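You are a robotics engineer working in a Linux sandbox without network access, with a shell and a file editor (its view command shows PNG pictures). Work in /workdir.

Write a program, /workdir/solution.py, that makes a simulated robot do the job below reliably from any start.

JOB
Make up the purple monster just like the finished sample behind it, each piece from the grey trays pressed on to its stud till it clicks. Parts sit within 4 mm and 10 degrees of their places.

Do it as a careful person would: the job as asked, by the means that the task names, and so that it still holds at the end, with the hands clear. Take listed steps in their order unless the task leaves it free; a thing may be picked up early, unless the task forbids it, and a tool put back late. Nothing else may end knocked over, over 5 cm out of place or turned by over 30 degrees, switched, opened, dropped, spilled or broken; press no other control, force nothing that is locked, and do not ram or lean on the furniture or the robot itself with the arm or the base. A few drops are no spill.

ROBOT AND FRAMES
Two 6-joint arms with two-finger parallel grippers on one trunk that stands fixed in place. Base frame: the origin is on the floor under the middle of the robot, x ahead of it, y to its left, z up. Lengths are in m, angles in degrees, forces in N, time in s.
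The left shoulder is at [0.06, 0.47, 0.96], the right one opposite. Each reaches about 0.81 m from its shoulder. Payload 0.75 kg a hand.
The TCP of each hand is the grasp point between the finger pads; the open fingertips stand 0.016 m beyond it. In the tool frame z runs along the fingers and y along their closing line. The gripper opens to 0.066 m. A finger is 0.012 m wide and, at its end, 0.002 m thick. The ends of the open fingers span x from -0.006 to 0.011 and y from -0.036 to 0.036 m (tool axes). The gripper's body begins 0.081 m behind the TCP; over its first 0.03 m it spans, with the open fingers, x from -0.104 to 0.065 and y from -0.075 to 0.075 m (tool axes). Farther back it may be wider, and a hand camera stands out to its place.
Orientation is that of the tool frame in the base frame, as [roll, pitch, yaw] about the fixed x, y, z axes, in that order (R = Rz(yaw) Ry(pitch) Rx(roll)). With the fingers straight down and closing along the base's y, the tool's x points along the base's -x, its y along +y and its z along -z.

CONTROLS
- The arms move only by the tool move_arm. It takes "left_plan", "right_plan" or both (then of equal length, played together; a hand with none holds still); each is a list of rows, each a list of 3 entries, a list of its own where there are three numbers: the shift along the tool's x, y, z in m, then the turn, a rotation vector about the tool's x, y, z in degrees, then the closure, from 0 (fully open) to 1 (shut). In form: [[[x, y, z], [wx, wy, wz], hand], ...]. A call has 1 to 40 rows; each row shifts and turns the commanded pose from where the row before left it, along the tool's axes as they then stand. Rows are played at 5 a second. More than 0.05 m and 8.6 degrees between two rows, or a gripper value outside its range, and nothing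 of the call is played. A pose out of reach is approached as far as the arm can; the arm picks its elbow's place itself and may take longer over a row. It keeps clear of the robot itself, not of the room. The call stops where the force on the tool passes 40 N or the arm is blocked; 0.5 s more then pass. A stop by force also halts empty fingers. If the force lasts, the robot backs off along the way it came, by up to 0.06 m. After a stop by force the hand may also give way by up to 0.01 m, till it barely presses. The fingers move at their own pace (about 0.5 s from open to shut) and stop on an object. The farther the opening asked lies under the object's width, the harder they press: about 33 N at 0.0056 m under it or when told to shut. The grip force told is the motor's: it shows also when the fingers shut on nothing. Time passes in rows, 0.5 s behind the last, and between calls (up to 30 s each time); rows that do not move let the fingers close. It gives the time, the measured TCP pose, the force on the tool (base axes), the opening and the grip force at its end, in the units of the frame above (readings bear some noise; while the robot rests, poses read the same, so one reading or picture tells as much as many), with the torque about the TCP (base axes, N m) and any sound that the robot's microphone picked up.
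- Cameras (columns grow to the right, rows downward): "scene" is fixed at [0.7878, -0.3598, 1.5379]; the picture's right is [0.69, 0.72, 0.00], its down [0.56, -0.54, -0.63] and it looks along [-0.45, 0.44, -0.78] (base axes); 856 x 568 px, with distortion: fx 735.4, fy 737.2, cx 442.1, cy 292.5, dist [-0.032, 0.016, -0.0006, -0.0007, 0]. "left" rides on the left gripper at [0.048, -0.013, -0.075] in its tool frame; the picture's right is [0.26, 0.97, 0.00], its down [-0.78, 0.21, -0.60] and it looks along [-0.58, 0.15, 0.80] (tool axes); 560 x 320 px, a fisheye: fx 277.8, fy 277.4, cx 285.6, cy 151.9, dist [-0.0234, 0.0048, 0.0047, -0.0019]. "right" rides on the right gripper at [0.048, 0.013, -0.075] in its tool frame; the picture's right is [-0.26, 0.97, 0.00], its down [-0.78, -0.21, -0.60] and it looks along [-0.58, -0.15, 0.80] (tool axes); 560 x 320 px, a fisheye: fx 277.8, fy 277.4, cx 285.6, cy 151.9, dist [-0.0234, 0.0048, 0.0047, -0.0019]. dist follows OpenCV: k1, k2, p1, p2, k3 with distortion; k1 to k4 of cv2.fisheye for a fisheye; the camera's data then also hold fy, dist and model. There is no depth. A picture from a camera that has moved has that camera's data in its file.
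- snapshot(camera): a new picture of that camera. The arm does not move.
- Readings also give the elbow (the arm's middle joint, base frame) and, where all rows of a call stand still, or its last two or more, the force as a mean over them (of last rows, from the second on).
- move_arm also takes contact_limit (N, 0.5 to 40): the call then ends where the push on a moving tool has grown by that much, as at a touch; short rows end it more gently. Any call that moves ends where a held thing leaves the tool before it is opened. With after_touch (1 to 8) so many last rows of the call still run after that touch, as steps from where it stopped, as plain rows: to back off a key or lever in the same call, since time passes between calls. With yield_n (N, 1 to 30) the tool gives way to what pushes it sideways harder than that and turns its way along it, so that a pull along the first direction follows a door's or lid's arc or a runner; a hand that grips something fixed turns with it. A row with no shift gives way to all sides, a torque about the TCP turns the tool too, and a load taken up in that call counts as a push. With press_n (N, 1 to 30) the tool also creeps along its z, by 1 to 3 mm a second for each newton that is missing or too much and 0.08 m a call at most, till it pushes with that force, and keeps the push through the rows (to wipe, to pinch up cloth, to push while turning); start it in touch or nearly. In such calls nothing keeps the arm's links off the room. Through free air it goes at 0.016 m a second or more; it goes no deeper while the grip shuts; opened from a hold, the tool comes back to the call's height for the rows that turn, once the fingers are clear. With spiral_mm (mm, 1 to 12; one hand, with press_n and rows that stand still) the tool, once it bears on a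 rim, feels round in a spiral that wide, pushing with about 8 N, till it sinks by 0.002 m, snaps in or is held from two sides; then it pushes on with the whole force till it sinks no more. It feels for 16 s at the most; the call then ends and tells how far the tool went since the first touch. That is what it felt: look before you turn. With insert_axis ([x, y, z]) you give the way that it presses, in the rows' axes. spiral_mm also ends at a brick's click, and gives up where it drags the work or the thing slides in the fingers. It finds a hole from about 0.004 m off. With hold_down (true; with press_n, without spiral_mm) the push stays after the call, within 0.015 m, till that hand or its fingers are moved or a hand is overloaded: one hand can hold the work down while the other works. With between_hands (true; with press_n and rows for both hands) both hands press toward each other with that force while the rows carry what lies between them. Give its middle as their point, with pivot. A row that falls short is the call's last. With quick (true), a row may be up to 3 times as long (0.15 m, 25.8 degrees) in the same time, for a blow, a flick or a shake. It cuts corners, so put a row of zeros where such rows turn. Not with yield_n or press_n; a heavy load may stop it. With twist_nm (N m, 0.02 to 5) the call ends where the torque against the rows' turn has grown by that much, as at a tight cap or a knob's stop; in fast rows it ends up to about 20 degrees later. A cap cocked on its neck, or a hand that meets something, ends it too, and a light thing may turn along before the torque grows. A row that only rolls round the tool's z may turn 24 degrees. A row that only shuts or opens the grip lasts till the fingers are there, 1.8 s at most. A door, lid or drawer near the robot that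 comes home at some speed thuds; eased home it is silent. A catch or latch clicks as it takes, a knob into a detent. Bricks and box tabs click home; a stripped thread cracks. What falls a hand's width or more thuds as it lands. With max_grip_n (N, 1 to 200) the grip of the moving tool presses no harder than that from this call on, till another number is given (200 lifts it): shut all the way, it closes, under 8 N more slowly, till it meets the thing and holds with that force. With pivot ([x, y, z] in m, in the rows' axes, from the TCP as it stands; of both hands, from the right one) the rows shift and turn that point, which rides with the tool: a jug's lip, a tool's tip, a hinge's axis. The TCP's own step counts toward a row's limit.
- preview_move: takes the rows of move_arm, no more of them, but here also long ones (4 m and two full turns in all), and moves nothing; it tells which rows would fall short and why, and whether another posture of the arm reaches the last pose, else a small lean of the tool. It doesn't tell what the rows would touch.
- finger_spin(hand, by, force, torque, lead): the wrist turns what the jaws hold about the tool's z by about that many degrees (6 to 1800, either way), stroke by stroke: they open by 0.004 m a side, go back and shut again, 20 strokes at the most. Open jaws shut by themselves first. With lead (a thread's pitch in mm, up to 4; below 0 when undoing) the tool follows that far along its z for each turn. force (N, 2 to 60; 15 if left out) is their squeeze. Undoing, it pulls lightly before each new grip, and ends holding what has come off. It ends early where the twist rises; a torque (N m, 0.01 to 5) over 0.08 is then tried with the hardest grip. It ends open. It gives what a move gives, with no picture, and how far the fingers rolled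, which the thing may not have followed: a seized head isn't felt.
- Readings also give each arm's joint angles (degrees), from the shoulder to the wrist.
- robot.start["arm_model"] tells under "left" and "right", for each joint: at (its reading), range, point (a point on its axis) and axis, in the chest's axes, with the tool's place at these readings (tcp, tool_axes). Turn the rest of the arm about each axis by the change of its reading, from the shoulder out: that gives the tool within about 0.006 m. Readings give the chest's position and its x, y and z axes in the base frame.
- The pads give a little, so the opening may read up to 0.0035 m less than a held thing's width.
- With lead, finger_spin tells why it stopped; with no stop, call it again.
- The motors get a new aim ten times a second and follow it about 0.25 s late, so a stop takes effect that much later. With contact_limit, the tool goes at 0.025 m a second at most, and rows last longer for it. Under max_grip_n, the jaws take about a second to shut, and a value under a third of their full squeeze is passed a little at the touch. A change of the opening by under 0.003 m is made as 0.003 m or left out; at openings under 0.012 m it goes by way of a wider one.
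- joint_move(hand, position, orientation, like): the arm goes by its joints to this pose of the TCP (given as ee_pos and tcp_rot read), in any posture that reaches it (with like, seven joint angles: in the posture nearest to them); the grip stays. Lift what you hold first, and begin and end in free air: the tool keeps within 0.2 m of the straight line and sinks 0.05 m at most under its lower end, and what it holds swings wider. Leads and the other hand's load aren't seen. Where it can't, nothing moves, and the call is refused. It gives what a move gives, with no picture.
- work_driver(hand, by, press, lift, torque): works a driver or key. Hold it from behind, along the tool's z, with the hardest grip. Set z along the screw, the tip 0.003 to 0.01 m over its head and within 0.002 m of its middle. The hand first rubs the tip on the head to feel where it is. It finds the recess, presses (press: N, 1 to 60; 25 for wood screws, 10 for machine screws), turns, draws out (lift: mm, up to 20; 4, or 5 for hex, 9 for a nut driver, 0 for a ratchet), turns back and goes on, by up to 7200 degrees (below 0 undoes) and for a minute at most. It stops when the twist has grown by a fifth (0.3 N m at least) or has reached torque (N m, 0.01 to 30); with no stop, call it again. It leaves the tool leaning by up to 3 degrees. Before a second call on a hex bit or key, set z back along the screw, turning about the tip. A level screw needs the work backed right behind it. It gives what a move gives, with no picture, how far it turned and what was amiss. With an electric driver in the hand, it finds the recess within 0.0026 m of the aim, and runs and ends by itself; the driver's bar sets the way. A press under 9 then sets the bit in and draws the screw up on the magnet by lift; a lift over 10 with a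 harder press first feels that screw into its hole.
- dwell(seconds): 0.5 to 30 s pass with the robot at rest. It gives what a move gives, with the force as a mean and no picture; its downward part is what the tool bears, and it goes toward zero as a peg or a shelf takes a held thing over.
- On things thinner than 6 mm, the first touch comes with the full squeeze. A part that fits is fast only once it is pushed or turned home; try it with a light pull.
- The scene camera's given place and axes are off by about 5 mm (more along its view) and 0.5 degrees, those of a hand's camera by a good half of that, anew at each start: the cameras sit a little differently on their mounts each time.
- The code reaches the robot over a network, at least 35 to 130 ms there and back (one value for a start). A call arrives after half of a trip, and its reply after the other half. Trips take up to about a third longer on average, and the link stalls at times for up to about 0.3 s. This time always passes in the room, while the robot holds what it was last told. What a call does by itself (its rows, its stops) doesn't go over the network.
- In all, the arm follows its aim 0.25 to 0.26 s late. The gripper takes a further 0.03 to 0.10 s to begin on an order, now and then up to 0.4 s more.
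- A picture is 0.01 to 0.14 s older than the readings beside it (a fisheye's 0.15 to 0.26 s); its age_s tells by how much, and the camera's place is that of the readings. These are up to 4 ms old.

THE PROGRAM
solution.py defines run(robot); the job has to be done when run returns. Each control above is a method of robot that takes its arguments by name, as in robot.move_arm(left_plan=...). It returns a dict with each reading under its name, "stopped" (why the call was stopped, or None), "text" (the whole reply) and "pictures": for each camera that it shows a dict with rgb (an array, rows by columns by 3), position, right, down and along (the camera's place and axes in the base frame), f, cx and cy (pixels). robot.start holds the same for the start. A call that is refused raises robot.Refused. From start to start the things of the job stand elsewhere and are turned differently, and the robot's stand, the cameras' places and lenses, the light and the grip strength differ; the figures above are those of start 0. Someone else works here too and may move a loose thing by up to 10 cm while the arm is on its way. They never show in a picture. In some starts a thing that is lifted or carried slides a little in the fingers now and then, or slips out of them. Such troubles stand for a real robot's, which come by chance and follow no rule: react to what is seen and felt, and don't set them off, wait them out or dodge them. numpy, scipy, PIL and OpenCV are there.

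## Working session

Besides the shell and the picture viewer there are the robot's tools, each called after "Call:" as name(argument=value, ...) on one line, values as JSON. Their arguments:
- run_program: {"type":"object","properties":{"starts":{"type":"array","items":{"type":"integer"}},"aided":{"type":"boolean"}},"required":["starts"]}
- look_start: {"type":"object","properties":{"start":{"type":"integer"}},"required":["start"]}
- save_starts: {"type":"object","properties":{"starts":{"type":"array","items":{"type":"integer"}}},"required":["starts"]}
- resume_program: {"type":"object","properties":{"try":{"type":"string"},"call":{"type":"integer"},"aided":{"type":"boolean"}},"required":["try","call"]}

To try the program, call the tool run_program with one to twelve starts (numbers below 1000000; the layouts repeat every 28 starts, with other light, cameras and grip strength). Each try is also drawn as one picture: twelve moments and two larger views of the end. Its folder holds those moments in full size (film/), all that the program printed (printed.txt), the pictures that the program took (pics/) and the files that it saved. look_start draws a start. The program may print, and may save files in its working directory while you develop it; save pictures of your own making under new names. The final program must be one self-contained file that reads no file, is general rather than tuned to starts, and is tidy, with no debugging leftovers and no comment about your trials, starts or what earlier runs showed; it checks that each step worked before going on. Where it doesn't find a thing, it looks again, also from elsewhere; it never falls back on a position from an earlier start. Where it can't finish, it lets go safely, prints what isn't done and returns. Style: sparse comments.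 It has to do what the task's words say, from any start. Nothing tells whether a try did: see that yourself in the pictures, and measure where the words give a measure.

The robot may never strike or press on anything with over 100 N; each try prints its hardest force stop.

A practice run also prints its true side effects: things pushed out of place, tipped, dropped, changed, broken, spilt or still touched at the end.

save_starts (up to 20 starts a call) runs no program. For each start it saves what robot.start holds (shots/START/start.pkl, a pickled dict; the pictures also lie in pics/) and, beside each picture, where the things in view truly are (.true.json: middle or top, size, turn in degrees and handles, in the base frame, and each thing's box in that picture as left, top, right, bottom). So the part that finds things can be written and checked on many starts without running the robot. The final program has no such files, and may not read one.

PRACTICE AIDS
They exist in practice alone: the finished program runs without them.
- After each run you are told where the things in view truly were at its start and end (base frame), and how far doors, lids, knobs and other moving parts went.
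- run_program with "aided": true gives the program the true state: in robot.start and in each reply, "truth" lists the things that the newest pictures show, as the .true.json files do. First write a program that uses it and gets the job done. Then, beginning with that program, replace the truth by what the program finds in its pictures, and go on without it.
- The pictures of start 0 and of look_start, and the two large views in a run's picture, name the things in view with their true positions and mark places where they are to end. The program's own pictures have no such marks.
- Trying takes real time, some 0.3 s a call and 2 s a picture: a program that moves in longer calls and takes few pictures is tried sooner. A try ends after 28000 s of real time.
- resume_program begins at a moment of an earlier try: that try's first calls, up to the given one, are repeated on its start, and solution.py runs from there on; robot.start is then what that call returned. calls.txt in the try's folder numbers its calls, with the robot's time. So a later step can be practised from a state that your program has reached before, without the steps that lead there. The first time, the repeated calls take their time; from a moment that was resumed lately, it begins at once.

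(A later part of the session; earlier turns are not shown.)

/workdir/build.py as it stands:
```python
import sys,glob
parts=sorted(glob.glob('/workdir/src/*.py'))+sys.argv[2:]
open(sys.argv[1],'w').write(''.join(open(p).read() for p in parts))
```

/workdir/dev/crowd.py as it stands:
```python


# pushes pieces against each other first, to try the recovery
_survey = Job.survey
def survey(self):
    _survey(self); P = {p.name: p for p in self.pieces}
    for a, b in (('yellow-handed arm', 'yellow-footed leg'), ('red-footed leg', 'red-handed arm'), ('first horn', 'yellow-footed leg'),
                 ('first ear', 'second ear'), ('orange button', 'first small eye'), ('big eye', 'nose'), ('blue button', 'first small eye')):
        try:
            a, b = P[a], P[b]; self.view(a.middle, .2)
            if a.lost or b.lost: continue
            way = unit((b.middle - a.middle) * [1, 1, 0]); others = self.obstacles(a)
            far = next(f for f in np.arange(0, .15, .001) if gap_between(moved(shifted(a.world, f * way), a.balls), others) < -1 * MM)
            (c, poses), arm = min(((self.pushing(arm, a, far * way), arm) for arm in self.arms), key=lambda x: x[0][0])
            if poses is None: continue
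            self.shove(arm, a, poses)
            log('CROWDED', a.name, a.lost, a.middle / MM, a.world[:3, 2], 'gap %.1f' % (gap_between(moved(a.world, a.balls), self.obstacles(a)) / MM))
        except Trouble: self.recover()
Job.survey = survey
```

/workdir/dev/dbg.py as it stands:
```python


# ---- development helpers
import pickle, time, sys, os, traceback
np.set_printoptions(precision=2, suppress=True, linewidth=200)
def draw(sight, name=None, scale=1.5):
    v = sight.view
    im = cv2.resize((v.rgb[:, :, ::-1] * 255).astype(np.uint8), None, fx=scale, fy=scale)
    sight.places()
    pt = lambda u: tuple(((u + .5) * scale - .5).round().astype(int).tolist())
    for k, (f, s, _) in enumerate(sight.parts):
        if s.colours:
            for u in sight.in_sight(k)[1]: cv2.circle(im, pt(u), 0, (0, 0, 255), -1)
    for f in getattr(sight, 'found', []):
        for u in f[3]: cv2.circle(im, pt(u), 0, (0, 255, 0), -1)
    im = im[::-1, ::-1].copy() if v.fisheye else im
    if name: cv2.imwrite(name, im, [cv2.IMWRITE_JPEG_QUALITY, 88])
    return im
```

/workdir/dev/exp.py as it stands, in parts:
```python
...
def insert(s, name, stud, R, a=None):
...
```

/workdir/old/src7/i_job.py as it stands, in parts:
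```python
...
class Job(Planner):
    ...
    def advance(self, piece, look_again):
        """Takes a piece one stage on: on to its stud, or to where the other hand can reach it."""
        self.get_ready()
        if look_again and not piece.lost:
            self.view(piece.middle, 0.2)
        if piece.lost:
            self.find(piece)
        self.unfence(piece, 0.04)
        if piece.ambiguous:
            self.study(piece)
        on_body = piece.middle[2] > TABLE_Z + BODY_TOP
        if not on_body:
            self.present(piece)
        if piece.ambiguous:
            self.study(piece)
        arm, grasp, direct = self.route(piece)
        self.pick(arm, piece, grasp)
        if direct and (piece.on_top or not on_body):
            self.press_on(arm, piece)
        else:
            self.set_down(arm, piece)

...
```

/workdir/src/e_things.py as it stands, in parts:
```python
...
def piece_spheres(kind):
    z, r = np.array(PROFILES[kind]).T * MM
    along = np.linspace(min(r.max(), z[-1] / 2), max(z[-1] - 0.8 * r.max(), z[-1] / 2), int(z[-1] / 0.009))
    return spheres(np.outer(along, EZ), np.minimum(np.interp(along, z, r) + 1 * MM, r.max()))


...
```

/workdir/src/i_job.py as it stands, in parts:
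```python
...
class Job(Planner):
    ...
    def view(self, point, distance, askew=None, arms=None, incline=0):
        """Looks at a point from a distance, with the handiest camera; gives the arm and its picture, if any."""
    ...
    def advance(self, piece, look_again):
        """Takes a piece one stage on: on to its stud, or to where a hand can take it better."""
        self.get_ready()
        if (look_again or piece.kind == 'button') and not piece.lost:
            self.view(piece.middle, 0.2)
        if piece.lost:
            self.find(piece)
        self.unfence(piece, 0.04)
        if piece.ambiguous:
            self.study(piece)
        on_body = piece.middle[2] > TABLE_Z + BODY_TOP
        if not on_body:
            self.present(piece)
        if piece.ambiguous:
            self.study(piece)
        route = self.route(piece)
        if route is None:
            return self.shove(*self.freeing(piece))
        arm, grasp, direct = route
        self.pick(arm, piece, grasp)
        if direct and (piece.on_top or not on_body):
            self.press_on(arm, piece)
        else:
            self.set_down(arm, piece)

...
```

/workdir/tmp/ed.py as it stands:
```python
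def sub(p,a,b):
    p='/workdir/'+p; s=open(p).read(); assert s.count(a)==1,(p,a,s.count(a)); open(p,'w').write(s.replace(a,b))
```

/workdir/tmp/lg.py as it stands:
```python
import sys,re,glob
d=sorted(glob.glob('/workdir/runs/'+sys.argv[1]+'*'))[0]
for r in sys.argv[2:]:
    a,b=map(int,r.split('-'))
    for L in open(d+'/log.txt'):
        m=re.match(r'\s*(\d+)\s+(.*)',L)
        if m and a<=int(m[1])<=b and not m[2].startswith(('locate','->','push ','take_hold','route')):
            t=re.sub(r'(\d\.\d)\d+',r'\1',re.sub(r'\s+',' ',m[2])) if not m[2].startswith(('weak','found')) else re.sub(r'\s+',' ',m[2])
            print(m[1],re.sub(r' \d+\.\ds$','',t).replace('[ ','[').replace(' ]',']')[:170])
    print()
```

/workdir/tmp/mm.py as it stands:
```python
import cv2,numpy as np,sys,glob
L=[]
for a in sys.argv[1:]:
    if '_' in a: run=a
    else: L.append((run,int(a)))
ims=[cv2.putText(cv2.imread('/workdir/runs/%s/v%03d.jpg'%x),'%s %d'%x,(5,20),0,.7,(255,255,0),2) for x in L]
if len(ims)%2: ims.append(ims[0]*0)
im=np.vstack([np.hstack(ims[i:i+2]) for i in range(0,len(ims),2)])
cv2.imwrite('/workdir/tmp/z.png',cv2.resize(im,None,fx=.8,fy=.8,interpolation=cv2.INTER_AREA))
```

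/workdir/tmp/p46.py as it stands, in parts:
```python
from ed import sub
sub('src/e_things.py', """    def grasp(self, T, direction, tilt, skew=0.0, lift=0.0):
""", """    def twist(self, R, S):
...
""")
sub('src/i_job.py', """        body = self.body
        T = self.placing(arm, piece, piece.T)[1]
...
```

```bash
cd /workdir; nproc; python build.py solution.py dev/dbg.py dev/log.py dev/crowd.py; head -20 tmp/dry.py | cut -c1-200; cd tmp; (timeout 550 python dry4.py 301 302 303 304 305 306 > d4a.txt 2>&1 &); timeout 550 python dry4.py 307 308 309 310 311 312 > d4b.txt 2>&1; cat d4a.txt d4b.txt
```

```text
2
import sys,os,pickle
os.environ['OMP_NUM_THREADS']=os.environ['OPENBLAS_NUM_THREADS']='1'
src=''.join(open(p).read() for p in sorted(__import__('glob').glob('/workdir/src/*.py'))+['/workdir/dev/dbg.py','/workdir/dev/log.py'])
open('/workdir/tmp/drylib%d.py'%os.getpid(),'w').write(src); exec(compile(src,'/workdir/tmp/drylib%d.py'%os.getpid(),'exec'))
class Fake:
    def __init__(s,k): s.start=pickle.load(open(f'/workdir/shots/{k}/start.pkl','rb'))
def follow(s,path,opening=None):
    s.q=s.aim=path[-1]; s.parked=False; Dev.calls+=1
    if opening is not None: s.width=opening
def play(s,aims,opening=None,still=0):
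    Dev.calls+=1
    if opening==0:
        p=min([p for p in Dev.job.pieces if not p.fixed],key=lambda p:norm(p.middle-s.world[:3,3])); s.width=p.width-.0013 if norm(p.middle-s.world[:3,3])<.03 else .005
    elif opening is not None: s.width=opening
def arrive(s,T,*a,**k): s.q=s.aim=s.reach(T); Dev.calls+=2; return 0
Arm.follow=follow; Arm.play=play; Arm.arrive=arrive; Arm.creep=lambda s,a:None; Arm.jump=lambda s,q:setattr(s,'in_step',True); World.look=lambda s,arm,*n:None; Job.study=lambda s,p:None
def push(s,arm,piece,*a): log('push at',show(arm.world),np.degrees(arm.q).round(),'' if piece.cross is None else 'CROSS %.0f'%(wrap(4*(heading(piece.world[:3,0])-heading(s.body.world[:3,0])))/4/DEG));
Job.push=push
_lg=Job.let_go; rng=np.random.default_rng(0)
def let_go(s,arm):
301 ['first horn'] d5 r5 s0 62s {'no hand can take the first horn': 12}
302  d4 r5 s0 35s 
303  d4 r2 s0 28s 
304  d4 r4 s0 35s 
305  d4 r8 s1 42s 
306  d4 r3 s0 29s 
307  d4 r4 s0 29s 
308  d4 r7 s0 38s 
309 ['red-handed arm'] d6 r3 s1 47s {'no hand can take the red-handed arm': 4, 'there is no room to work on the body': 8}
310  d4 r4 s2 44s 
311  d4 r3 s1 32s 
312  d4 r4 s2 43s 
```

Call:
run_program(starts=[135,112,113,114], aided=true)

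```text
start 135: the program ran to its end; ended at 1856 s after 795 calls; force stops 0; side effects: none; picture: runs/043_start135/film.png
truly, at the start (base frame, m): monster body middle [0.406, 0.2, 0.771], turned 57.0 degrees; monster big eye middle [0.349, -0.131, 0.766], turned -83.0 degrees; monster nose middle [0.342, -0.077, 0.762], turned -83.0 degrees; monster small eye middle [0.248, 0.027, 0.765], turned -83.0 degrees; monster belly button middle [0.255, -0.028, 0.76], turned -83.0 degrees; monster horn middle [0.363, 0.564, 0.765], turned 88.0 degrees; monster ear middle [0.327, 0.037, 0.766], turned -83.0 degrees; monster yellow-handed arm middle [0.285, 0.427, 0.764], turned -89.0 degrees; monster red-footed leg middle [0.282, 0.592, 0.767], turned -89.0 degrees; monster small eye middle [0.262, -0.082, 0.765], turned -83.0 degrees; monster belly button middle [0.269, -0.137, 0.76], turned -83.0 degrees; monster horn middle [0.365, 0.469, 0.765], turned 88.0 degrees; monster ear middle [0.335, -0.022, 0.766], turned -83.0 degrees; monster red-handed arm middle [0.282, 0.537, 0.764], turned -89.0 degrees; monster yellow-footed leg middle [0.285, 0.482, 0.767], turned -89.0 degrees; face tray middle [0.299, -0.052, 0.755], turned -83.0 degrees
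truly, at the end (base frame, m): monster body middle [0.306, 0.201, 0.771], turned 160.0 degrees; monster big eye middle [0.292, 0.162, 0.808], turned -117.0 degrees; monster nose middle [0.304, 0.195, 0.804], turned -50.0 degrees; monster small eye middle [0.264, 0.184, 0.807], turned -133.0 degrees; monster belly button middle [0.338, 0.234, 0.801], turned -88.0 degrees; monster horn middle [0.298, 0.105, 0.771], turned 160.0 degrees; monster ear middle [0.225, 0.191, 0.771], turned 70.0 degrees; monster yellow-handed arm middle [0.394, 0.186, 0.771], turned -110.0 degrees; monster red-footed leg middle [0.363, 0.289, 0.771], turned -20.0 degrees; monster small eye middle [0.328, 0.161, 0.807], turned -126.0 degrees; monster belly button middle [0.302, 0.247, 0.801], turned -18.0 degrees; monster horn middle [0.251, 0.122, 0.771], turned -20.0 degrees; monster ear middle [0.362, 0.143, 0.771], turned -110.0 degrees; monster red-handed arm middle [0.228, 0.245, 0.771], turned 70.0 degrees; monster yellow-footed leg middle [0.316, 0.305, 0.771], turned -20.0 degrees; limb tray middle [0.312, 0.508, 0.755], turned -89.0 degrees
truly, parts that move: knitting mill crank turns from 0 (shut) to 360 (open) degrees: 0 at the start, 0 to 0 on the way, 0 at the end; counter reset button slides from 0 (shut) to 4 (open) mm: -0 at the start, -0 to -0 on the way, -0 at the end; row counter button slides from 0 (shut) to 4 (open) mm: -0 at the start, -0 to -0 on the way, -0 at the end
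All pieces are on.

start 112: the program ran to its end; ended at 1809 s after 833 calls; force stops 0; side effects: none; picture: runs/043_start112/film.png
truly, at the start (base frame, m): monster body middle [0.533, 0.247, 0.771], turned 7.0 degrees; monster big eye middle [0.491, -0.193, 0.766], turned -88.0 degrees; monster nose middle [0.489, -0.138, 0.762], turned -88.0 degrees; monster small eye middle [0.405, -0.026, 0.765], turned -88.0 degrees; monster belly button middle [0.407, -0.081, 0.76], turned -88.0 degrees; monster horn middle [0.533, 0.548, 0.765], turned 86.0 degrees; monster ear middle [0.485, -0.023, 0.766], turned -88.0 degrees; monster yellow-handed arm middle [0.451, 0.414, 0.764], turned -90.0 degrees; monster red-footed leg middle [0.454, 0.579, 0.767], turned -90.0 degrees; monster small eye middle [0.409, -0.136, 0.765], turned -88.0 degrees; monster belly button middle [0.411, -0.191, 0.76], turned -88.0 degrees; monster horn middle [0.533, 0.453, 0.765], turned 86.0 degrees; monster ear middle [0.487, -0.083, 0.766], turned -88.0 degrees; monster red-handed arm middle [0.452, 0.524, 0.764], turned -90.0 degrees; monster yellow-footed leg middle [0.453, 0.469, 0.767], turned -90.0 degrees; face tray middle [0.448, -0.11, 0.755], turned -88.0 degrees
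truly, at the end (base frame, m): monster body middle [0.424, 0.144, 0.771], turned 160.0 degrees; monster big eye middle [0.41, 0.105, 0.808], turned -38.0 degrees; monster nose middle [0.422, 0.138, 0.804], turned -74.0 degrees; monster small eye middle [0.381, 0.127, 0.807], turned -82.0 degrees; monster belly button middle [0.456, 0.177, 0.801], turned -20.0 degrees; monster horn middle [0.369, 0.065, 0.771], turned 160.0 degrees; monster ear middle [0.343, 0.134, 0.771], turned 70.0 degrees; monster yellow-handed arm middle [0.512, 0.129, 0.771], turned -110.0 degrees; monster red-footed leg middle [0.482, 0.232, 0.771], turned -20.0 degrees; monster small eye middle [0.445, 0.104, 0.807], turned -40.0 degrees; monster belly button middle [0.42, 0.19, 0.801], turned 72.0 degrees; monster horn middle [0.416, 0.048, 0.771], turned 160.0 degrees; monster ear middle [0.479, 0.085, 0.771], turned -110.0 degrees; monster red-handed arm middle [0.346, 0.188, 0.771], turned 70.0 degrees; monster yellow-footed leg middle [0.435, 0.248, 0.771], turned -20.0 degrees; limb tray middle [0.481, 0.494, 0.755], turned -90.0 degrees
All pieces are on.

start 113: the program ran to its end; ended at 1883 s after 867 calls; force stops 0; side effects: none; picture: runs/043_start113/film.png
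truly, at the start (base frame, m): monster body middle [0.502, 0.247, 0.771], turned 84.0 degrees; monster big eye middle [0.5, -0.081, 0.766], turned -99.0 degrees; monster nose middle [0.508, -0.026, 0.762], turned -99.0 degrees; monster small eye middle [0.446, 0.099, 0.765], turned -99.0 degrees; monster belly button middle [0.438, 0.045, 0.76], turned -99.0 degrees; monster horn middle [0.507, 0.655, 0.765], turned 97.0 degrees; monster ear middle [0.525, 0.088, 0.766], turned -99.0 degrees; monster yellow-handed arm middle [0.453, 0.507, 0.764], turned -79.0 degrees; monster red-footed leg middle [0.423, 0.67, 0.767], turned -79.0 degrees; monster small eye middle [0.43, -0.009, 0.765], turned -99.0 degrees; monster belly button middle [0.422, -0.064, 0.76], turned -99.0 degrees; monster horn middle [0.526, 0.562, 0.765], turned 97.0 degrees; monster ear middle [0.516, 0.028, 0.766], turned -99.0 degrees; monster red-handed arm middle [0.432, 0.615, 0.764], turned -79.0 degrees; monster yellow-footed leg middle [0.445, 0.562, 0.767], turned -79.0 degrees; face tray middle [0.473, 0.009, 0.755], turned -99.0 degrees
truly, at the end (base frame, m): monster body middle [0.417, 0.227, 0.771], turned 177.0 degrees; monster big eye middle [0.415, 0.186, 0.808], turned -114.0 degrees; monster nose middle [0.416, 0.221, 0.804], turned -143.0 degrees; monster small eye middle [0.449, 0.195, 0.807], turned -66.0 degrees; monster belly button middle [0.438, 0.268, 0.801], turned -3.0 degrees; monster horn middle [0.387, 0.136, 0.771], turned 177.0 degrees; monster ear middle [0.487, 0.187, 0.771], turned -93.0 degrees; monster yellow-handed arm middle [0.505, 0.238, 0.771], turned -93.0 degrees; monster red-footed leg middle [0.447, 0.327, 0.771], turned -3.0 degrees; monster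 small eye middle [0.381, 0.199, 0.807], turned -98.0 degrees; monster belly button middle [0.4, 0.27, 0.801], turned -4.0 degrees; monster horn middle [0.437, 0.133, 0.771], turned 177.0 degrees; monster ear middle [0.343, 0.195, 0.771], turned 87.0 degrees; monster red-handed arm middle [0.33, 0.247, 0.771], turned 87.0 degrees; monster yellow-footed leg middle [0.398, 0.33, 0.771], turned -3.0 degrees; limb tray middle [0.467, 0.592, 0.755], turned -79.0 degrees
All pieces are on.

start 114: the program ran to its end; ended at 1732 s after 797 calls; force stops 2, the hardest at 42 N; side effects: none; picture: runs/043_start114/film.png
truly, at the start (base frame, m): monster body middle [0.407, 0.205, 0.771], turned -41.0 degrees; monster big eye middle [0.355, -0.193, 0.766], turned -81.0 degrees; monster nose middle [0.346, -0.138, 0.762], turned -81.0 degrees; monster small eye middle [0.249, -0.038, 0.765], turned -81.0 degrees; monster belly button middle [0.258, -0.092, 0.76], turned -81.0 degrees; monster horn middle [0.384, 0.614, 0.765], turned 81.0 degrees; monster ear middle [0.328, -0.025, 0.766], turned -81.0 degrees; monster yellow-handed arm middle [0.292, 0.487, 0.764], turned -95.0 degrees; monster red-footed leg middle [0.307, 0.651, 0.767], turned -95.0 degrees; monster small eye middle [0.267, -0.146, 0.765], turned -81.0 degrees; monster belly button middle [0.276, -0.201, 0.76], turned -81.0 degrees; monster horn middle [0.376, 0.519, 0.765], turned 81.0 degrees; monster ear middle [0.338, -0.084, 0.766], turned -81.0 degrees; monster red-handed arm middle [0.3, 0.596, 0.764], turned -95.0 degrees; monster yellow-footed leg middle [0.298, 0.541, 0.767], turned -95.0 degrees; face tray middle [0.302, -0.115, 0.755], turned -81.0 degrees
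truly, at the end (base frame, m): monster body middle [0.334, 0.151, 0.771], turned 164.0 degrees; monster big eye middle [0.323, 0.111, 0.808], turned -27.0 degrees; monster nose middle [0.333, 0.145, 0.804], turned -19.0 degrees; monster small eye middle [0.294, 0.131, 0.807], turned 14.0 degrees; monster belly button middle [0.364, 0.186, 0.801], turned -19.0 degrees; monster horn middle [0.285, 0.069, 0.771], turned 164.0 degrees; monster ear middle [0.255, 0.136, 0.771], turned 74.0 degrees; monster yellow-handed arm middle [0.423, 0.143, 0.771], turned -106.0 degrees; monster red-footed leg middle [0.386, 0.243, 0.771], turned 165.0 degrees; monster small eye middle [0.359, 0.113, 0.807], turned -13.0 degrees; monster belly button middle [0.327, 0.196, 0.801], turned 167.0 degrees; monster horn middle [0.334, 0.055, 0.771], turned -16.0 degrees; monster ear middle [0.394, 0.097, 0.771], turned -106.0 degrees; monster red-handed arm middle [0.254, 0.19, 0.771], turned 74.0 degrees; monster yellow-footed leg middle [0.338, 0.256, 0.771], turned -16.0 degrees; limb tray middle [0.347, 0.562, 0.755], turned -96.0 degrees
All pieces are on.
```

```bash
cd /workdir; for r in 135 112 113 114; do echo == $r; grep -n "TROUBLE\|freeing\|   shove " runs/043_start$r/log.txt | cut -c1-170; done; grep -n "press_on left .* button\|press_on right .* button\|advance .* button" runs/043_start135/log.txt; cat tmp/btn.py
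```

```text
== 135
132: 115  freeing red-handed arm
349: 344  freeing yellow-handed arm
== 112
85:  62  TROUBLE the first ear is not where it was
133: 110  freeing red-handed arm
267: 255  freeing first horn
323: 307  freeing second horn
388: 375  freeing yellow-handed arm
== 113
133: 115  freeing red-handed arm
294: 284  freeing first horn
373: 354  freeing second horn
443: 423  freeing yellow-handed arm
== 114
247: 236  freeing first horn
349: 343  freeing red-handed arm
367: 358    TROUBLE the left arm stopped: stopped in row 6 (left hand): the force on the tool passed its limit at 42 N (the readings are from after the stop); the command
381: 370    TROUBLE the left arm stopped: stopped in row 7 (left hand): the force on the tool passed its limit at 40 N (the readings are from after the stop); the command
519: 538 advance blue button False
548: 559  press_on left blue button
573: 573 advance orange button False
649: 657  press_on left orange button
import pickle,sys
f=open('/workdir/runs/%s/replies.pkl'%sys.argv[1],'rb')
R=[]
try:
    while 1: R.append(pickle.load(f))
except EOFError: pass
a,b=map(int,sys.argv[2].split('-'))
for k in range(a,b+1):
    n,_,r=R[k]
    s=[(t['centre'],t['yaw'],t['tilt']) for t in r.get('truth') or [] if 'belly' in t['name']]
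    print(k,n[:4],r.get('left_grip_width'),r.get('left_grasp_force'),r.get('heard'),s)
```

```bash
cd /workdir; python tmp/lg.py 043_start135 573-680 | cut -c1-170;  python tmp/btn.py 043_start135 650-676 | cut -c1-220
```

```text
573 weak: first horn - [0.]
573 cross blue button d139 on
573 look 146 left <348 248 858 h-115 t32> tool 0.1 0.0 body 0.9 0.1
573 advance orange button False
573 find orange button
576 look 147 right <231 -100 912 h0 t0> tool 0.2 0.1 body 0.8 0.0
578 look 148 right <341 -103 915 h3 t0> tool 0.2 0.0 body 0.2 0.0
580 look 149 right <284 -4 916 h0 t0> tool 0.4 0.1 body 0.3 0.1
582 look 150 right <177 -4 907 h-4 t0> tool 0.2 0.1 body 0.1 0.1
584 look 151 right <123 -98 911 h-0 t0> tool 0.0 0.0 body 0.0 -0.0
586 look 152 right <176 -194 910 h0 t0> tool 0.2 0.1 body 0.0 0.0
588 look 153 right <285 -196 912 h0 t0> tool 0.1 0.0 body 0.0 -0.0
590 weak: nose 0.41 [0.41]
590 look 154 right <288 -251 966 h7 t0> tool 0.2 0.1 body 0.1 -0.0
592 look 155 right <288 -79 969 h-8 t0> tool 0.1 0.1 body 0.1 0.1
596 look 156 left <289 50 969 h5 t0> tool 0.3 0.2 body 0.7 -0.2
598 look 157 left <290 209 967 h4 t0> tool 0.6 0.2 body 0.2 -0.1
600 look 158 left <290 375 968 h-2 t0> tool 0.3 0.1 body 0.1 0.0
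602 look 159 left <289 535 968 h-1 t0> tool 0.2 0.1 body 0.1 0.1
604 look 160 left <286 700 968 h-5 t0> tool 0.2 0.0 body 0.0 0.0
607 look 161 right <418 -246 971 h-3 t0> tool 0.0 0.0 body 0.0 -0.0
609 look 162 right <418 -85 973 h-3 t0> tool 0.0 0.0 body 0.0 0.0
612 look 163 left <417 53 974 h1 t1> tool 0.1 0.0 body 0.1 -0.1
614 cross blue button d248 on
614 look 164 left <419 214 967 h-0 t0> tool 0.7 0.1 body 0.1 -0.0
616 look 165 left <420 371 968 h4 t0> tool 0.1 0.1 body 0.0 0.0
618 look 166 left <418 540 968 h-5 t1> tool 0.1 0.0 body 0.0 0.0
620 look 167 left <417 695 969 h-0 t0> tool 0.0 0.0 body 0.0 -0.0
623 look 168 right <207 -250 966 h1 t0> tool 0.1 0.1 body 0.2 -0.0
625 look 169 right <209 -88 970 h1 t0> tool 0.2 0.1 body 0.4 0.0
629 look 170 left <208 58 969 h-3 t0> tool 0.4 0.1 body 0.4 0.1
631 look 171 left <209 218 968 h-5 t0> tool 0.1 0.0 body 0.2 -0.0
633 look 172 left <212 366 967 h7 t0> tool 0.2 0.1 body 0.1 0.0
635 look 173 left <210 531 967 h5 t0> tool 0.2 0.1 body 0.1 0.0
637 look 174 left <208 689 967 h4 t0> tool 0.1 0.0 body 0.0 0.0
637 find orange button
640 found: orange button 0.94 [0.92]
640 look 175 right <232 -102 911 h-0 t0> tool 0.1 0.1 body 0.3 -0.1
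640 study orange button
642 look 176 right <264 -106 836 h15 t1> tool 0.2 0.0 body 0.1 -0.0
642 compare [-0.8 0.5 0.] 174 by 9
644 weak: orange button 1.00 [0.98 0.]
644 look 177 right <294 -113 827 h165 t20> tool 0.2 0.1 body 0.2 0.1
644 compare [0.8 0.5 0.] 216 by 3
646 look 178 right <265 -105 829 h-15 t0> tool 0.1 0.0 body 0.0 0.0
646 compare [-0.8 0.5 0.] 205 by 9
646 found: orange button 1.00 [0.98]
646 studied [268.7 -104.8 761.2] [-0.0 0.1 0.9]
646 present orange button
646 pick left orange button [-1.5 0.1 0 0]
650 cross orange button d147 loose world 1 body 20
650 look 179 left <268 -100 823 h-90 t9> tool 0.2 0.1 body 0.3 -0.1
652 cross orange button d123 loose world 1 body 19
652 look 180 left <269 -101 796 h-90 t10> tool 0.4 0.0 body 0.1 0.0
654 arrive [0.2 -0.6 0.6] 1
657 waves -0.8 0.5 [13 7 12 92 10] own 40
657 cross orange button d103 held world -2 body 17
657 look 181 left <267 -103 815 h-90 t10> tool 0.2 0.0 body 0.0 0.0 held [-0.2 -0.0 0.1] 0.5 misfit [-72.6 340.8 -1.0]
657 in hand [4.3 -0.0 20.2] [-0.0 -0. -1.] w 0.0
657 press_on left orange button
659 cross blue button d161 on
659 waves -0.8 0.1 [40 17 7 72 22] own 42
659 cross orange button d104 held world -16 body 3
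659 look 182 left <308 242 860 h-17 t4> tool 0.3 0.1 body 0.6 0.1 held [0.2 0.0 0.3] 1.5 misfit [0.4 1.6 44.2]
661 cross blue button d140 on world 3 body 21
661 waves -0.8 0.2 [36 14 13 77 22] own 40
661 cross orange button d104 held world -15 body 3
661 look 183 left <309 243 835 h-17 t4> tool 0.1 0.1 body 0.2 -0.1 held [0.0 0.0 0.1] 1.6 misfit [0.4 -0.1 18.7]
664 arrive [0.0 -0.4 -0.0] 3
665 cross blue button d133 on world 2 body 21
665 waves -0.8 0.2 [44 20 9 75 20] own 40
665 cross orange button d104 held world -16 body 2
665 look 184 left <309 243 825 h-17 t5> tool 0.2 0.1 body 0.1 0.0 held [-0.0 0.0 0.1] 0.7 misfit [-0.2 0.5 8.9]
666 pushed [0.6 0.4 2.9] F [-0.3 0.3 1.8] [0.5 0.4 -0.5] 
667 cross blue button d129 on world 3 body 22
667 waves -0.8 0.2 [45 19 9 76 19] own 41
667 cross orange button d104 held world -16 body 3
668 pushed [0.8 -0.1 0.6] F [-0.5 -0.2 5.1] [0.7 0. 0.2] 
669 cross blue button d128 on world 3 body 21
669 waves -0.8 0.2 [41 19 8 76 19] own 40
669 cross orange button d104 held world -16 body 2
670 pushed [0.8 -0.3 0.3] F [-0.6 0.9 12.6] [-0.3 0.2 0.3] 
671 cross blue button d127 on world 3 body 22
671 waves -0.8 0.2 [38 16 8 77 21] own 41
671 cross orange button d104 held world -15 body 3
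672 pushed [0.1 -0.2 0.0] F [1. -1.1 12.3] [0.3 0.7 0.6] snap
672 withdraw left orange button
676 weak: red-footed leg 0.82 [0.74 0.]; yellow-footed leg 0.97 [0.86 0.25]
676 cross blue button d163 on world 3 body 22
676 cross orange button d145 on world -17 body 1
676 look 185 left <307 243 861 h-16 t5> tool 0.2 0.1 body 0.1 0.1
676 advance nose False
676 present nose
676 pick left nose [-1.4 0.1 0 0]
678 look 186 left <346 -76 839 h-82 t11> tool 0.0 0.0 body 0.0 -0.0
680 weak: first small eye 0.77 [0.49 0.62]
680 look 187 left <345 -77 799 h-82 t10> tool 0.4 0.0 body 0.0 -0.0

650 snap None None None [([0.338, 0.234, 0.801], -87.0, 0), ([0.266, -0.103, 0.76], -90.0, 0)]
651 move 0.04 0.1 None [([0.338, 0.234, 0.801], -87.0, 0), ([0.266, -0.103, 0.76], -90.0, 0)]
652 snap None None None [([0.338, 0.234, 0.801], -87.0, 0), ([0.266, -0.103, 0.76], -90.0, 0)]
653 move 0.04 0.1 None [([0.338, 0.234, 0.801], -87.0, 0), ([0.266, -0.103, 0.76], -90.0, 0)]
654 move 0.04 0.0 None [([0.338, 0.234, 0.801], -87.0, 0), ([0.266, -0.103, 0.76], -90.0, 0)]
655 move 0.018 32.8 None [([0.338, 0.234, 0.801], -87.0, 0), ([0.265, -0.103, 0.761], -90.0, 0)]
656 move 0.018 32.9 None [([0.338, 0.234, 0.801], -87.0, 0), ([0.264, -0.1, 0.8], -90.0, 0)]
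657 snap None None None [([0.338, 0.234, 0.801], -87.0, 0), ([0.264, -0.1, 0.8], -90.0, 0)]
658 move 0.018 32.9 None [([0.338, 0.234, 0.801], -87.0, 0), ([0.302, 0.244, 0.845], -17.0, 6)]
659 snap None None None [([0.338, 0.234, 0.801], -87.0, 0), ([0.302, 0.244, 0.845], -17.0, 6)]
660 move 0.018 32.2 None [([0.338, 0.234, 0.801], -87.0, 0), ([0.302, 0.246, 0.82], -17.0, 6)]
661 snap None None None [([0.338, 0.234, 0.801], -87.0, 0), ([0.302, 0.246, 0.82], -17.0, 6)]
662 move 0.018 33.2 None [([0.338, 0.234, 0.801], -87.0, 0), ([0.303, 0.247, 0.81], -16.0, 6)]
663 move 0.018 32.8 None [([0.338, 0.234, 0.801], -87.0, 0), ([0.302, 0.245, 0.81], -17.0, 6)]
664 move 0.018 32.7 None [([0.338, 0.234, 0.801], -87.0, 0), ([0.302, 0.245, 0.81], -17.0, 6)]
665 snap None None None [([0.338, 0.234, 0.801], -87.0, 0), ([0.302, 0.245, 0.81], -17.0, 6)]
666 move 0.018 33.2 None [([0.338, 0.234, 0.801], -87.0, 0), ([0.302, 0.246, 0.804], -17.0, 6)]
667 snap None None None [([0.338, 0.234, 0.801], -87.0, 0), ([0.302, 0.246, 0.804], -17.0, 6)]
668 move 0.018 33.1 None [([0.338, 0.234, 0.801], -87.0, 0), ([0.302, 0.246, 0.802], -17.0, 6)]
669 snap None None None [([0.338, 0.234, 0.801], -87.0, 0), ([0.302, 0.246, 0.802], -17.0, 6)]
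670 move 0.018 33.2 None [([0.338, 0.234, 0.801], -87.0, 0), ([0.302, 0.246, 0.802], -16.0, 6)]
671 snap None None None [([0.338, 0.234, 0.801], -87.0, 0), ([0.302, 0.246, 0.802], -16.0, 6)]
672 move 0.018 33.1 snap [([0.338, 0.234, 0.801], -87.0, 0), ([0.302, 0.246, 0.801], -17.0, 5)]
673 move 0.018 32.9 None [([0.338, 0.234, 0.801], -87.0, 0), ([0.302, 0.246, 0.801], -17.0, 5)]
674 move 0.0282 0.0 None [([0.338, 0.234, 0.801], -87.0, 0), ([0.302, 0.246, 0.801], -17.0, 0)]
675 move 0.0282 0.0 None [([0.338, 0.234, 0.801], -87.0, 0), ([0.302, 0.246, 0.801], -17.0, 0)]
676 snap None None None [([0.338, 0.234, 0.801], -87.0, 0), ([0.302, 0.246, 0.801], -17.0, 0)]
```

```bash
cd /workdir; python tmp/lg.py 043_start114 343-390 | cut -c1-170
```

```text
343 look 92 left <339 152 861 h-5 t0> tool 0.3 0.3 body 0.2 -0.5
343 station [red-handed arm second ear]
343 freeing red-handed arm
343 shove left red-footed leg [<273 622 775 h-7 t0> <331 614 775 h-7 t0>]
346 look 93 left <274 623 818 h-7 t0> tool 0.0 0.0 body 0.0 0.0
348 arrive [-0.1 0.3 0.3] 1
352 found: red-footed leg 0.87 [0.89 1.]
352 look 94 left <353 608 877 h-6 t0> tool 0.6 0.1 body 0.1 -0.0
352 advance red-handed arm False
352 present red-handed arm
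352 station [red-handed arm second ear]
352 pick left red-handed arm [-0.1 0 0 0]
354 look 95 left <314 592 829 h-6 t0> tool 0.2 0.1 body 0.0 0.0
356 look 96 left <329 589 795 h-8 t0> tool 0.2 0.0 body 0.0 0.0
358 STOPPED stopped in row 6 (left hand): the force on the tool passed its limit at 42 N (the readings are from after the stop); the commanded pose is now the measured on
358 TROUBLE the left arm stopped: stopped in row 6 (left hand): the force on the tool passed its limit at 42 N (the readings are from after the stop); the commanded pose 
358 recover
361 advance red-handed arm True
362 JUMP left
364 look 97 left <314 589 875 h-7 t0> tool 0.6 0.2 body 0.1 -0.0
364 present red-handed arm
364 station [red-handed arm second ear]
364 pick left red-handed arm [-0.1 0.1 0 0]
366 look 98 left <327 591 832 h-9 t10> tool 0.6 0.2 body 0.1 -0.0
368 look 99 left <328 590 796 h-9 t10> tool 0.3 0.1 body 0.1 -0.0
370 STOPPED stopped in row 7 (left hand): the force on the tool passed its limit at 40 N (the readings are from after the stop); the commanded pose is now the measured on
370 TROUBLE the left arm stopped: stopped in row 7 (left hand): the force on the tool passed its limit at 40 N (the readings are from after the stop); the commanded pose 
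370 recover
373 advance red-handed arm True
374 JUMP left
376 look 100 left <311 588 873 h-6 t0> tool 1.1 0.2 body 0.3 0.0
376 present red-handed arm
376 station [red-handed arm second ear]
376 pick left red-handed arm [-0.1 0.1 0 0]
378 look 101 left <328 591 831 h-9 t11> tool 0.7 0.1 body 0.1 0.0
380 look 102 left <328 590 796 h-10 t10> tool 0.3 0.1 body 0.0 0.0
382 arrive [-0.9 -0.2 -0.7] 1
385 look 103 left <326 591 813 h-9 t10> tool 0.2 0.0 body 0.0 0.0 held [-0.3 -0.0 -0.4] 2.1 misfit [-33.7 171.7 358.6]
385 in hand [23.7 -0.0 4.0] [-0.9 -0. 0.1] w 0.0
385 press_on left red-handed arm
387 look 104 left <381 240 831 h74 t10> tool 0.3 0.0 body 0.9 0.2 held [0.1 -0.0 -0.2] 1.0 misfit [-52.1 0.8 14.6]
387 hold_down red-handed arm [<378 226 779 h75 t10> <381 240 831 h74 t10>]
388 JUMP right
390 look 105 right <371 95 848 h82 t58> tool 0.6 0.1 body 0.4 -0.1
```

```bash
cd /workdir; python tmp/lg.py 043_start135 538-573 | cut -c1-150;  python tmp/btn.py 043_start135 553-573 | cut -c1-120; python tmp/mm.py 043_start114 94 96 99 102 043_start135 141 143
```

```text
538 look 136 left <220 186 860 h1 t0> tool 0.4 0.1 body 0.0 -0.0
538 advance blue button False
542 found: orange button 0.84 [0.95]
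542 cross blue button d207 loose world 7 body 25
542 look 137 right <237 -63 875 h3 t0> tool 0.5 0.1 body 0.2 -0.1
542 study blue button
544 cross blue button d161 loose world 8 body 27
544 look 138 right <257 -62 833 h3 t1> tool 0.3 0.0 body 0.0 -0.1
544 compare [0. 0. 1.] 294 by 39
546 weak: body - [0.49]
546 cross blue button d155 loose world 8 body 26
546 look 139 right <288 -68 821 h168 t20> tool 0.5 0.2 body 0.3 0.1
546 compare [0. 0. 1.] 299 by 10
546 found: blue button 1.00 [1.]
546 studied [261.1 -61.7 760.4] [-0.0 -0.0 1.]
546 present blue button
546 pick left blue button [-1.9 0.5 0 0]
551 weak: orange button 0.24 [0.]
551 LOST ['orange button']
551 look 140 left <270 -45 832 h-109 t30> tool 0.9 0.1 body 0.2 0.0
553 look 141 left <265 -51 798 h-110 t30> tool 0.1 0.0 body 0.0 -0.0
556 arrive [1. 0.0 0.3] 2
559 waves -0.5 0.0 [41 5 4 13 5] own 35
559 cross blue button d101 held
559 look 142 left <268 -50 815 h-110 t31> tool 0.2 0.0 body 0.0 -0.0 held [-1.0 -0.0 -0.5] 1.7 misfit [-19.1 294.7 -0.5]
559 in hand [7.8 -0.0 19.4] [-0.5 0. -0.8] w 0.0
559 press_on left blue button
561 weak: blue button 0.52 [0.45]
561 waves -0.5 0.0 [23 10 2 5 1] own 40
561 cross blue button d102 held
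561 look 143 left <351 243 860 h-116 t33> tool 0.7 0.1 body 0.9 -0.0 held [-0.1 -0.0 0.2] 0.9 misfit [-4.9 -8.9 44.5]
563 weak: blue button 0.54 [0.49]
563 weak: first horn - [0.]; blue button 0.54 [0.49]
563 waves -0.5 0.0 [21 9 3 5 2] own 34
563 cross blue button d102 held
563 look 144 left <345 236 836 h-115 t33> tool 0.2 0.1 body 0.1 -0.0 held [-0.0 0. 0.1] 0.3 misfit [-0.9 -0.0 20.0]
565 arrive [0.1 -0.5 0.5] 2
566 weak: first horn - [0.]
566 waves -0.5 0.0 [23 8 0 5 1] own 36
566 cross blue button d102 held
566 look 145 left <344 235 825 h-115 t33> tool 0.1 0.1 body 0.1 -0.1 held [-0.0 -0.0 0.2] 0.6 misfit [-0.1 0.7 9.4]
567 pushed [0. -0.2 2.2] F [1. -0.1 1.5] [0.6 -0.1 0.3] 
568 waves -0.5 0.0 [26 11 1 4 1] own 35
568 cross blue button d102 held
569 pushed [0.5 -0.5 -0.1] F [0.7 0.5 8.1] [0.9 0.5 0.3] snap
569 withdraw left blue button
573 weak: first horn - [0.]
573 cross blue button d139 on
573 look 146 left <348 248 858 h-115 t32> tool 0.1 0.0 body 0.9 0.1
573 advance orange button False
573 find orange button

553 snap None None None [([0.258, -0.06, 0.76], -83.0, 0), ([0.266, -0.103, 0.76], -90.0, 0)]
554 move 0.0325 0.0 None [([0.258, -0.06, 0.76], -83.0, 0), ([0.266, -0.103, 0.76], -90.0, 0)]
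555 move 0.0325 0.1 None [([0.258, -0.06, 0.76], -83.0, 0), ([0.266, -0.103, 0.76], -90.0, 0)]
556 move 0.0325 0.1 None [([0.258, -0.06, 0.76], -83.0, 0), ([0.266, -0.103, 0.76], -90.0, 0)]
557 move 0.0192 33.3 None [([0.258, -0.061, 0.761], -82.0, 0), ([0.266, -0.103, 0.76], -90.0, 0)]
558 move 0.0192 32.4 None [([0.264, -0.052, 0.801], -82.0, 1), ([0.266, -0.103, 0.76], -90.0, 0)]
559 snap None None None [([0.264, -0.052, 0.801], -82.0, 1), ([0.266, -0.103, 0.76], -90.0, 0)]
560 move 0.0192 32.6 None [([0.345, 0.24, 0.846], -87.0, 3), ([0.266, -0.103, 0.76], -90.0, 0)]
561 snap None None None [([0.345, 0.24, 0.846], -87.0, 3), ([0.266, -0.103, 0.76], -90.0, 0)]
562 move 0.0192 33.2 None [([0.339, 0.233, 0.821], -87.0, 3), ([0.266, -0.103, 0.76], -90.0, 0)]
563 snap None None None [([0.339, 0.233, 0.821], -87.0, 3), ([0.266, -0.103, 0.76], -90.0, 0)]
564 move 0.0192 33.1 None [([0.337, 0.234, 0.809], -87.0, 3), ([0.266, -0.103, 0.76], -90.0, 0)]
565 move 0.0192 32.9 None [([0.338, 0.233, 0.811], -87.0, 3), ([0.266, -0.103, 0.76], -90.0, 0)]
566 snap None None None [([0.338, 0.233, 0.811], -87.0, 3), ([0.266, -0.103, 0.76], -90.0, 0)]
567 move 0.0192 33.4 None [([0.338, 0.234, 0.804], -87.0, 3), ([0.266, -0.103, 0.76], -90.0, 0)]
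568 snap None None None [([0.338, 0.234, 0.804], -87.0, 3), ([0.266, -0.103, 0.76], -90.0, 0)]
569 move 0.0192 33.5 snap [([0.338, 0.234, 0.801], -87.0, 3), ([0.266, -0.103, 0.76], -90.0, 0)]
570 move 0.0192 32.5 None [([0.338, 0.234, 0.801], -87.0, 3), ([0.266, -0.103, 0.76], -90.0, 0)]
571 move 0.0291 0.1 None [([0.338, 0.234, 0.801], -87.0, 0), ([0.266, -0.103, 0.76], -90.0, 0)]
572 move 0.0291 0.0 None [([0.338, 0.234, 0.801], -87.0, 0), ([0.266, -0.103, 0.76], -90.0, 0)]
573 snap None None None [([0.338, 0.234, 0.801], -87.0, 0), ([0.266, -0.103, 0.76], -90.0, 0)]
```

View /workdir/tmp/z.png

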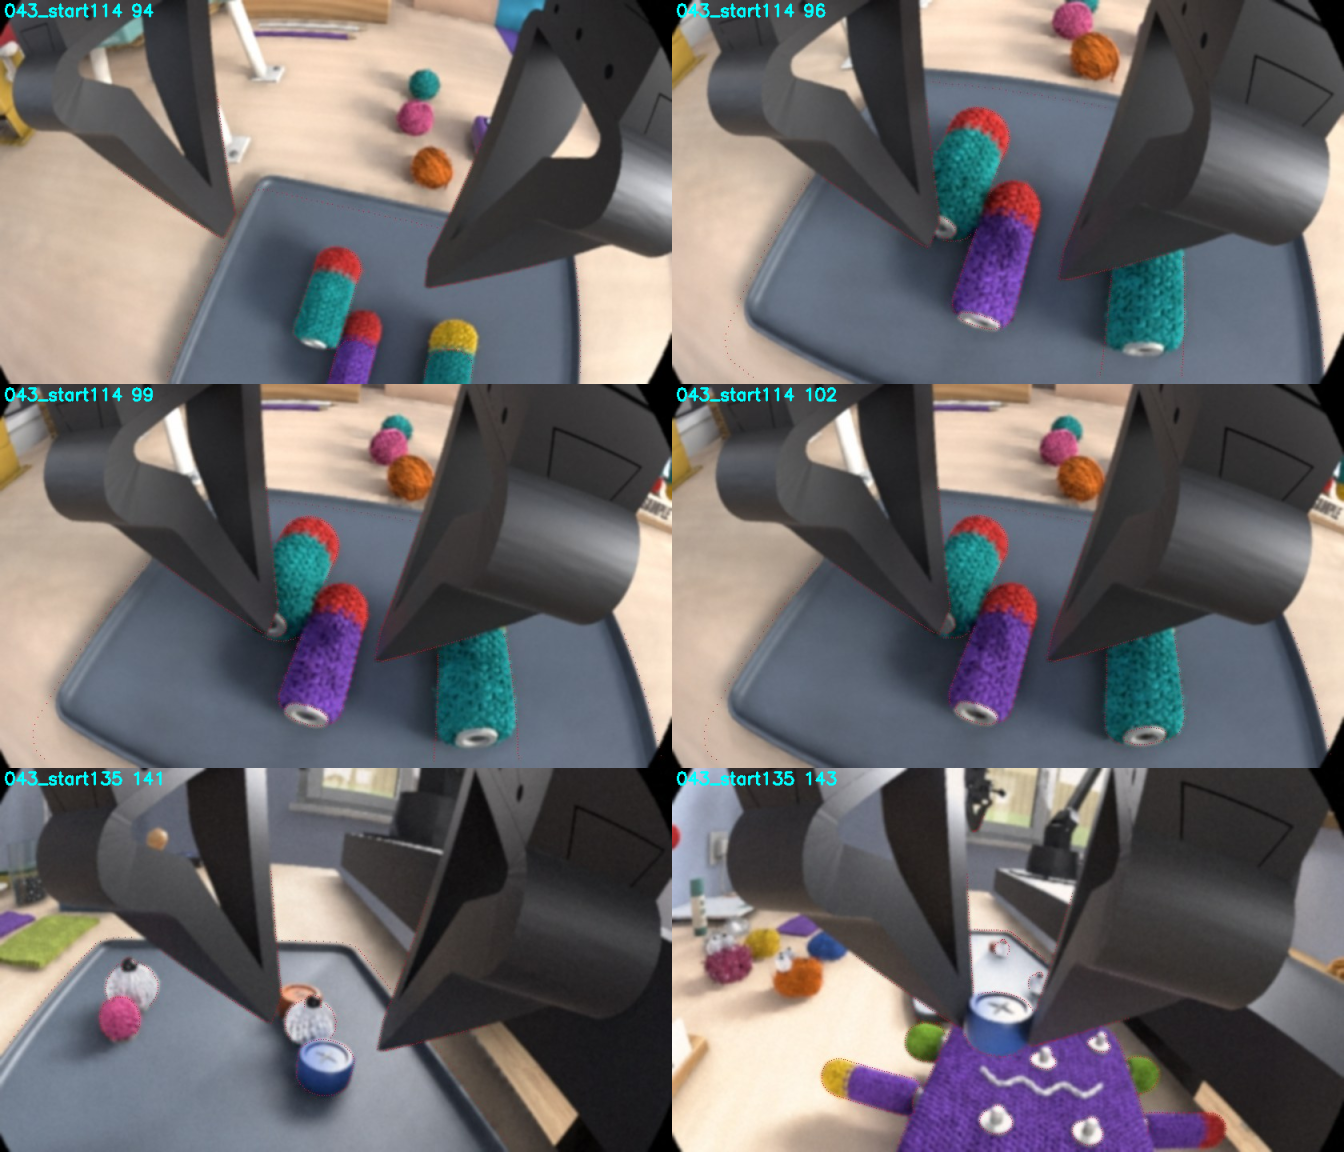

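```bash
cd /workdir; python - <<'E'
import sys; sys.path.insert(0,'tmp')
from ed import sub
sub('src/i_job.py','''        if (look_again or piece.kind == 'button') and not piece.lost:
''','''        if look_again and not piece.lost:
''')
sub('src/i_job.py','''        route = self.route(piece)
''','''        for askew in (None, 60, -60):
            if piece.kind == 'button' and piece.cross is None:
                self.view(piece.middle, 0.2, askew)
        route = self.route(piece)
''')
sub('src/e_things.py','''    along = np.linspace(min(r.max(), z[-1] / 2), max(z[-1] - 0.8 * r.max(), z[-1] / 2), int(z[-1] / 0.009))
''','''    first = 0.7 * r.max() if kind in CUFFS else min(r.max(), z[-1] / 2)
    along = np.linspace(first, max(z[-1] - 0.8 * r.max(), z[-1] / 2), int(z[-1] / 0.009))
''')
E
grep -n "MOVED" tmp/dry309.txt tmp/dry301.txt; grep -v "arrive\|push\|look\|->" tmp/dry309.txt | cut -c1-170 | grep -n -m1 -B14 -A32 TROUBLE; sed -n 20,60p tmp/dry.py | cut -c1-220; cat tmp/a5.py
```

```text
tmp/dry309.txt:1:   0 MOVED yellow-handed arm to red-handed arm <420 638 765 h-81 t90>
tmp/dry309.txt:2:   0 MOVED second horn to red-handed arm <403 652 764 h-98 t90>
tmp/dry309.txt:3:   0 MOVED red-footed leg to yellow-handed arm <443 661 768 h-52 t90>
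tmp/dry309.txt:4:   0 MOVED first small eye to first ear <502 82 754 h-78 t0>
tmp/dry309.txt:5:   0 MOVED second small eye to orange button <444 -65 754 h-85 t0>
tmp/dry301.txt:1:   0 MOVED red-footed leg to red-handed arm <226 485 768 h-90 t90>
tmp/dry301.txt:2:   0 MOVED first small eye to second small eye <265 -246 754 h-99 t0>
tmp/dry301.txt:3:   0 MOVED red-handed arm to yellow-handed arm <278 370 765 h-98 t90>
tmp/dry301.txt:4:   0 MOVED first ear to nose <328 -244 767 h-82 t90>
tmp/dry301.txt:5:   0 MOVED first horn to yellow-footed leg <218 438 764 h-92 t90>
3-   0 MOVED red-footed leg to yellow-handed arm <443 661 768 h-52 t90>
4-   0 MOVED first small eye to first ear <502 82 754 h-78 t0>
5-   0 MOVED second small eye to orange button <444 -65 754 h-85 t0>
6-   0 advance red-handed arm False
7-   0  present red-handed arm
8-   0   station [red-handed arm second ear]
9-   0    station [red-handed arm]
10-   0   handle [<502 247 750 h84 t0> <494 246 750 h79 t0> <485 246 750 h74 t0> <477 245 750 h69 t0>] [0.    0.006 0.045]
11-   0   take_hold left body  0.025 [0.003 0.008]
12-  11   station [red-handed arm second ear]
13-  11    station [red-handed arm]
14-  11  route red-handed arm
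15-  11   route red-handed arm True
16-  11  freeing red-handed arm
17:  11   TROUBLE no hand can take the red-handed arm
18-  11 recover
19-  13 advance red-handed arm True
20-  14  present red-handed arm
21-  14   station [red-handed arm second ear]
22-  14    station [red-handed arm]
23-  14  route red-handed arm
24-  14   route red-handed arm True
25-  14  freeing red-handed arm
26-  14   TROUBLE no hand can take the red-handed arm
27-  14 recover
28-  16 advance red-handed arm True
29-  17  present red-handed arm
30-  17   station [red-handed arm second ear]
31-  17    station [red-handed arm]
32-  17  route red-handed arm
33-  17   route red-handed arm True
34-  17  freeing red-handed arm
35-  17   TROUBLE no hand can take the red-handed arm
36-  17 recover
37-  19 advance red-handed arm True
38-  20  present red-handed arm
39-  20   station [red-handed arm second ear]
40-  20    station [red-handed arm]
41-  20  route red-handed arm
42-  20   route red-handed arm True
43-  20  freeing red-handed arm
44-  20   TROUBLE no hand can take the red-handed arm
45-  20 recover
46-  22 advance second ear False
47-  22  present second ear
48-  22   station [second ear red-handed arm]
49-  22    station [second ear]
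def let_go(s,arm):
    t=arm.load; _lg(s,arm)
    if t is s.body: t.T=t.T@pose(turn(EZ*rng.normal()*2.5*DEG),np.r_[rng.normal(size=2)*.002,0])
Job.let_go=let_go
def load(j,k):
    T=pickle.load(open(f'/workdir/tmp/lay{k}.pkl','rb')); get=lambda n:[t for t in T if n in t['name'] and t['centre'][2]<.79]
    def flat(t,c,yaw): t.found_at(pose(turn(EZ*yaw*DEG),[c[0],c[1],TABLE_Z]))
    b=get('monster body')[0]; flat(j.body,b['centre'],b['yaw']); s=[t for t in T if 'finished' in t['name']]
    flat(j.sample,*((s[0]['centre'],s[0]['yaw']+90) if s else (np.array(b['centre'])+[.15,0,0],0)))
    used=set()
    for p in j.pieces:
        c=[t for t in get(p.name if p.kind in CUFFS else 'monster belly button' if p.kind=='button' else 'monster '+p.kind) if tuple(np.round(t['centre'],2)) not in used][0]; used.add(tuple(np.round(c['centre'],2)))
        R=turn(EZ*c['yaw']*DEG)@turn(-EX*c['tilt']*DEG); 
        if p.kind=='horn' and R[1,2]>-.5: R=turn(EZ*(c['yaw']+180)*DEG)@turn(EY*90*DEG)
        p.found_at(p.resting(R,np.r_[c['centre'][:2],TRAY_Z]))
    leg=get('leg')[0]; yaw=leg['yaw']; c=np.mean([t['centre'] for t in get('-footed')+get('-handed')],0)+level((yaw+90)*DEG)*.03; flat(j.trays[0],c,yaw)
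    ft=get('face tray'); flat(j.trays[1],*((ft[0]['centre'],ft[0]['yaw']) if ft else (np.mean([p.middle for p in j.pieces if p.on_top or p.kind=='ear'],0),get('monster nose')[0]['yaw'])))
    j.fence()
    for p in j.pieces: p.cross=CROSS if p.kind=="button" else None
if __name__=='__main__':
  for k in map(int,sys.argv[1:]):
    Dev.f=open(f'/workdir/tmp/dry{k}.txt','w'); Dev.calls=0; t0=time.time(); j=Job(Fake(k)); load(j,k); j.survey=lambda:None; j.inspect=lambda:[]
    import io,contextlib,collections; out=io.StringIO()
    try:
        with contextlib.redirect_stdout(out): j.work()
    except Exception: traceback.print_exc()
    Dev.f.flush(); L=open(f'/workdir/tmp/dry{k}.txt').read()
    print(k,'left over',[p.name for p in j.pieces if not p.fixed],'drags',L.count('handle'),'relays',L.count('set_down'),'right',L.count('press_on right'),'%.0fs'%(time.time()-t0),dict(collections.Counter(l.split(None,1)
import atexit; atexit.register(os.remove,"/workdir/tmp/drylib%d.py"%os.getpid())
from dry import *
exec(open('dry4.py').read().split('for seed')[0].split('\n',2)[2])
seed=301;k=seed%28; R=np.random.default_rng(seed)
Dev.f=open('/dev/null','w'); j=Job(Fake(k)); load(j,k)
for p in R.choice(j.pieces,5,replace=False): crowd(j,R,p)
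p=[p for p in j.pieces if p.name=='first horn'][0]
print(p.middle,p.world[:3,2],j.trays[0].beyond(p.middle),j.field.outside(p.middle), j.trays[0].middle)
for q in j.pieces:
    if q is not p and norm(q.middle-p.middle)<.09: print(q.name,q.middle,q.world[:3,2],gap_between(moved(q.world,q.balls),moved(p.world,p.balls)))
j.unfence(p,.07)
print(j.grasps(j.left,p,p.world),j.grasps(j.left,p,p.world,*[q for q in j.pieces]))
for c,o,s in j.slides(p):
    b=o.T;o.T=shifted(b,s); g=j.grasps(j.left,p,p.world); o.T=b
    print('%.1f'%c,o.name,(s/MM).round(),'%.1f'%g[0][0] if g else None,'%.1f'%j.pushing(j.left,o,s)[0])
```

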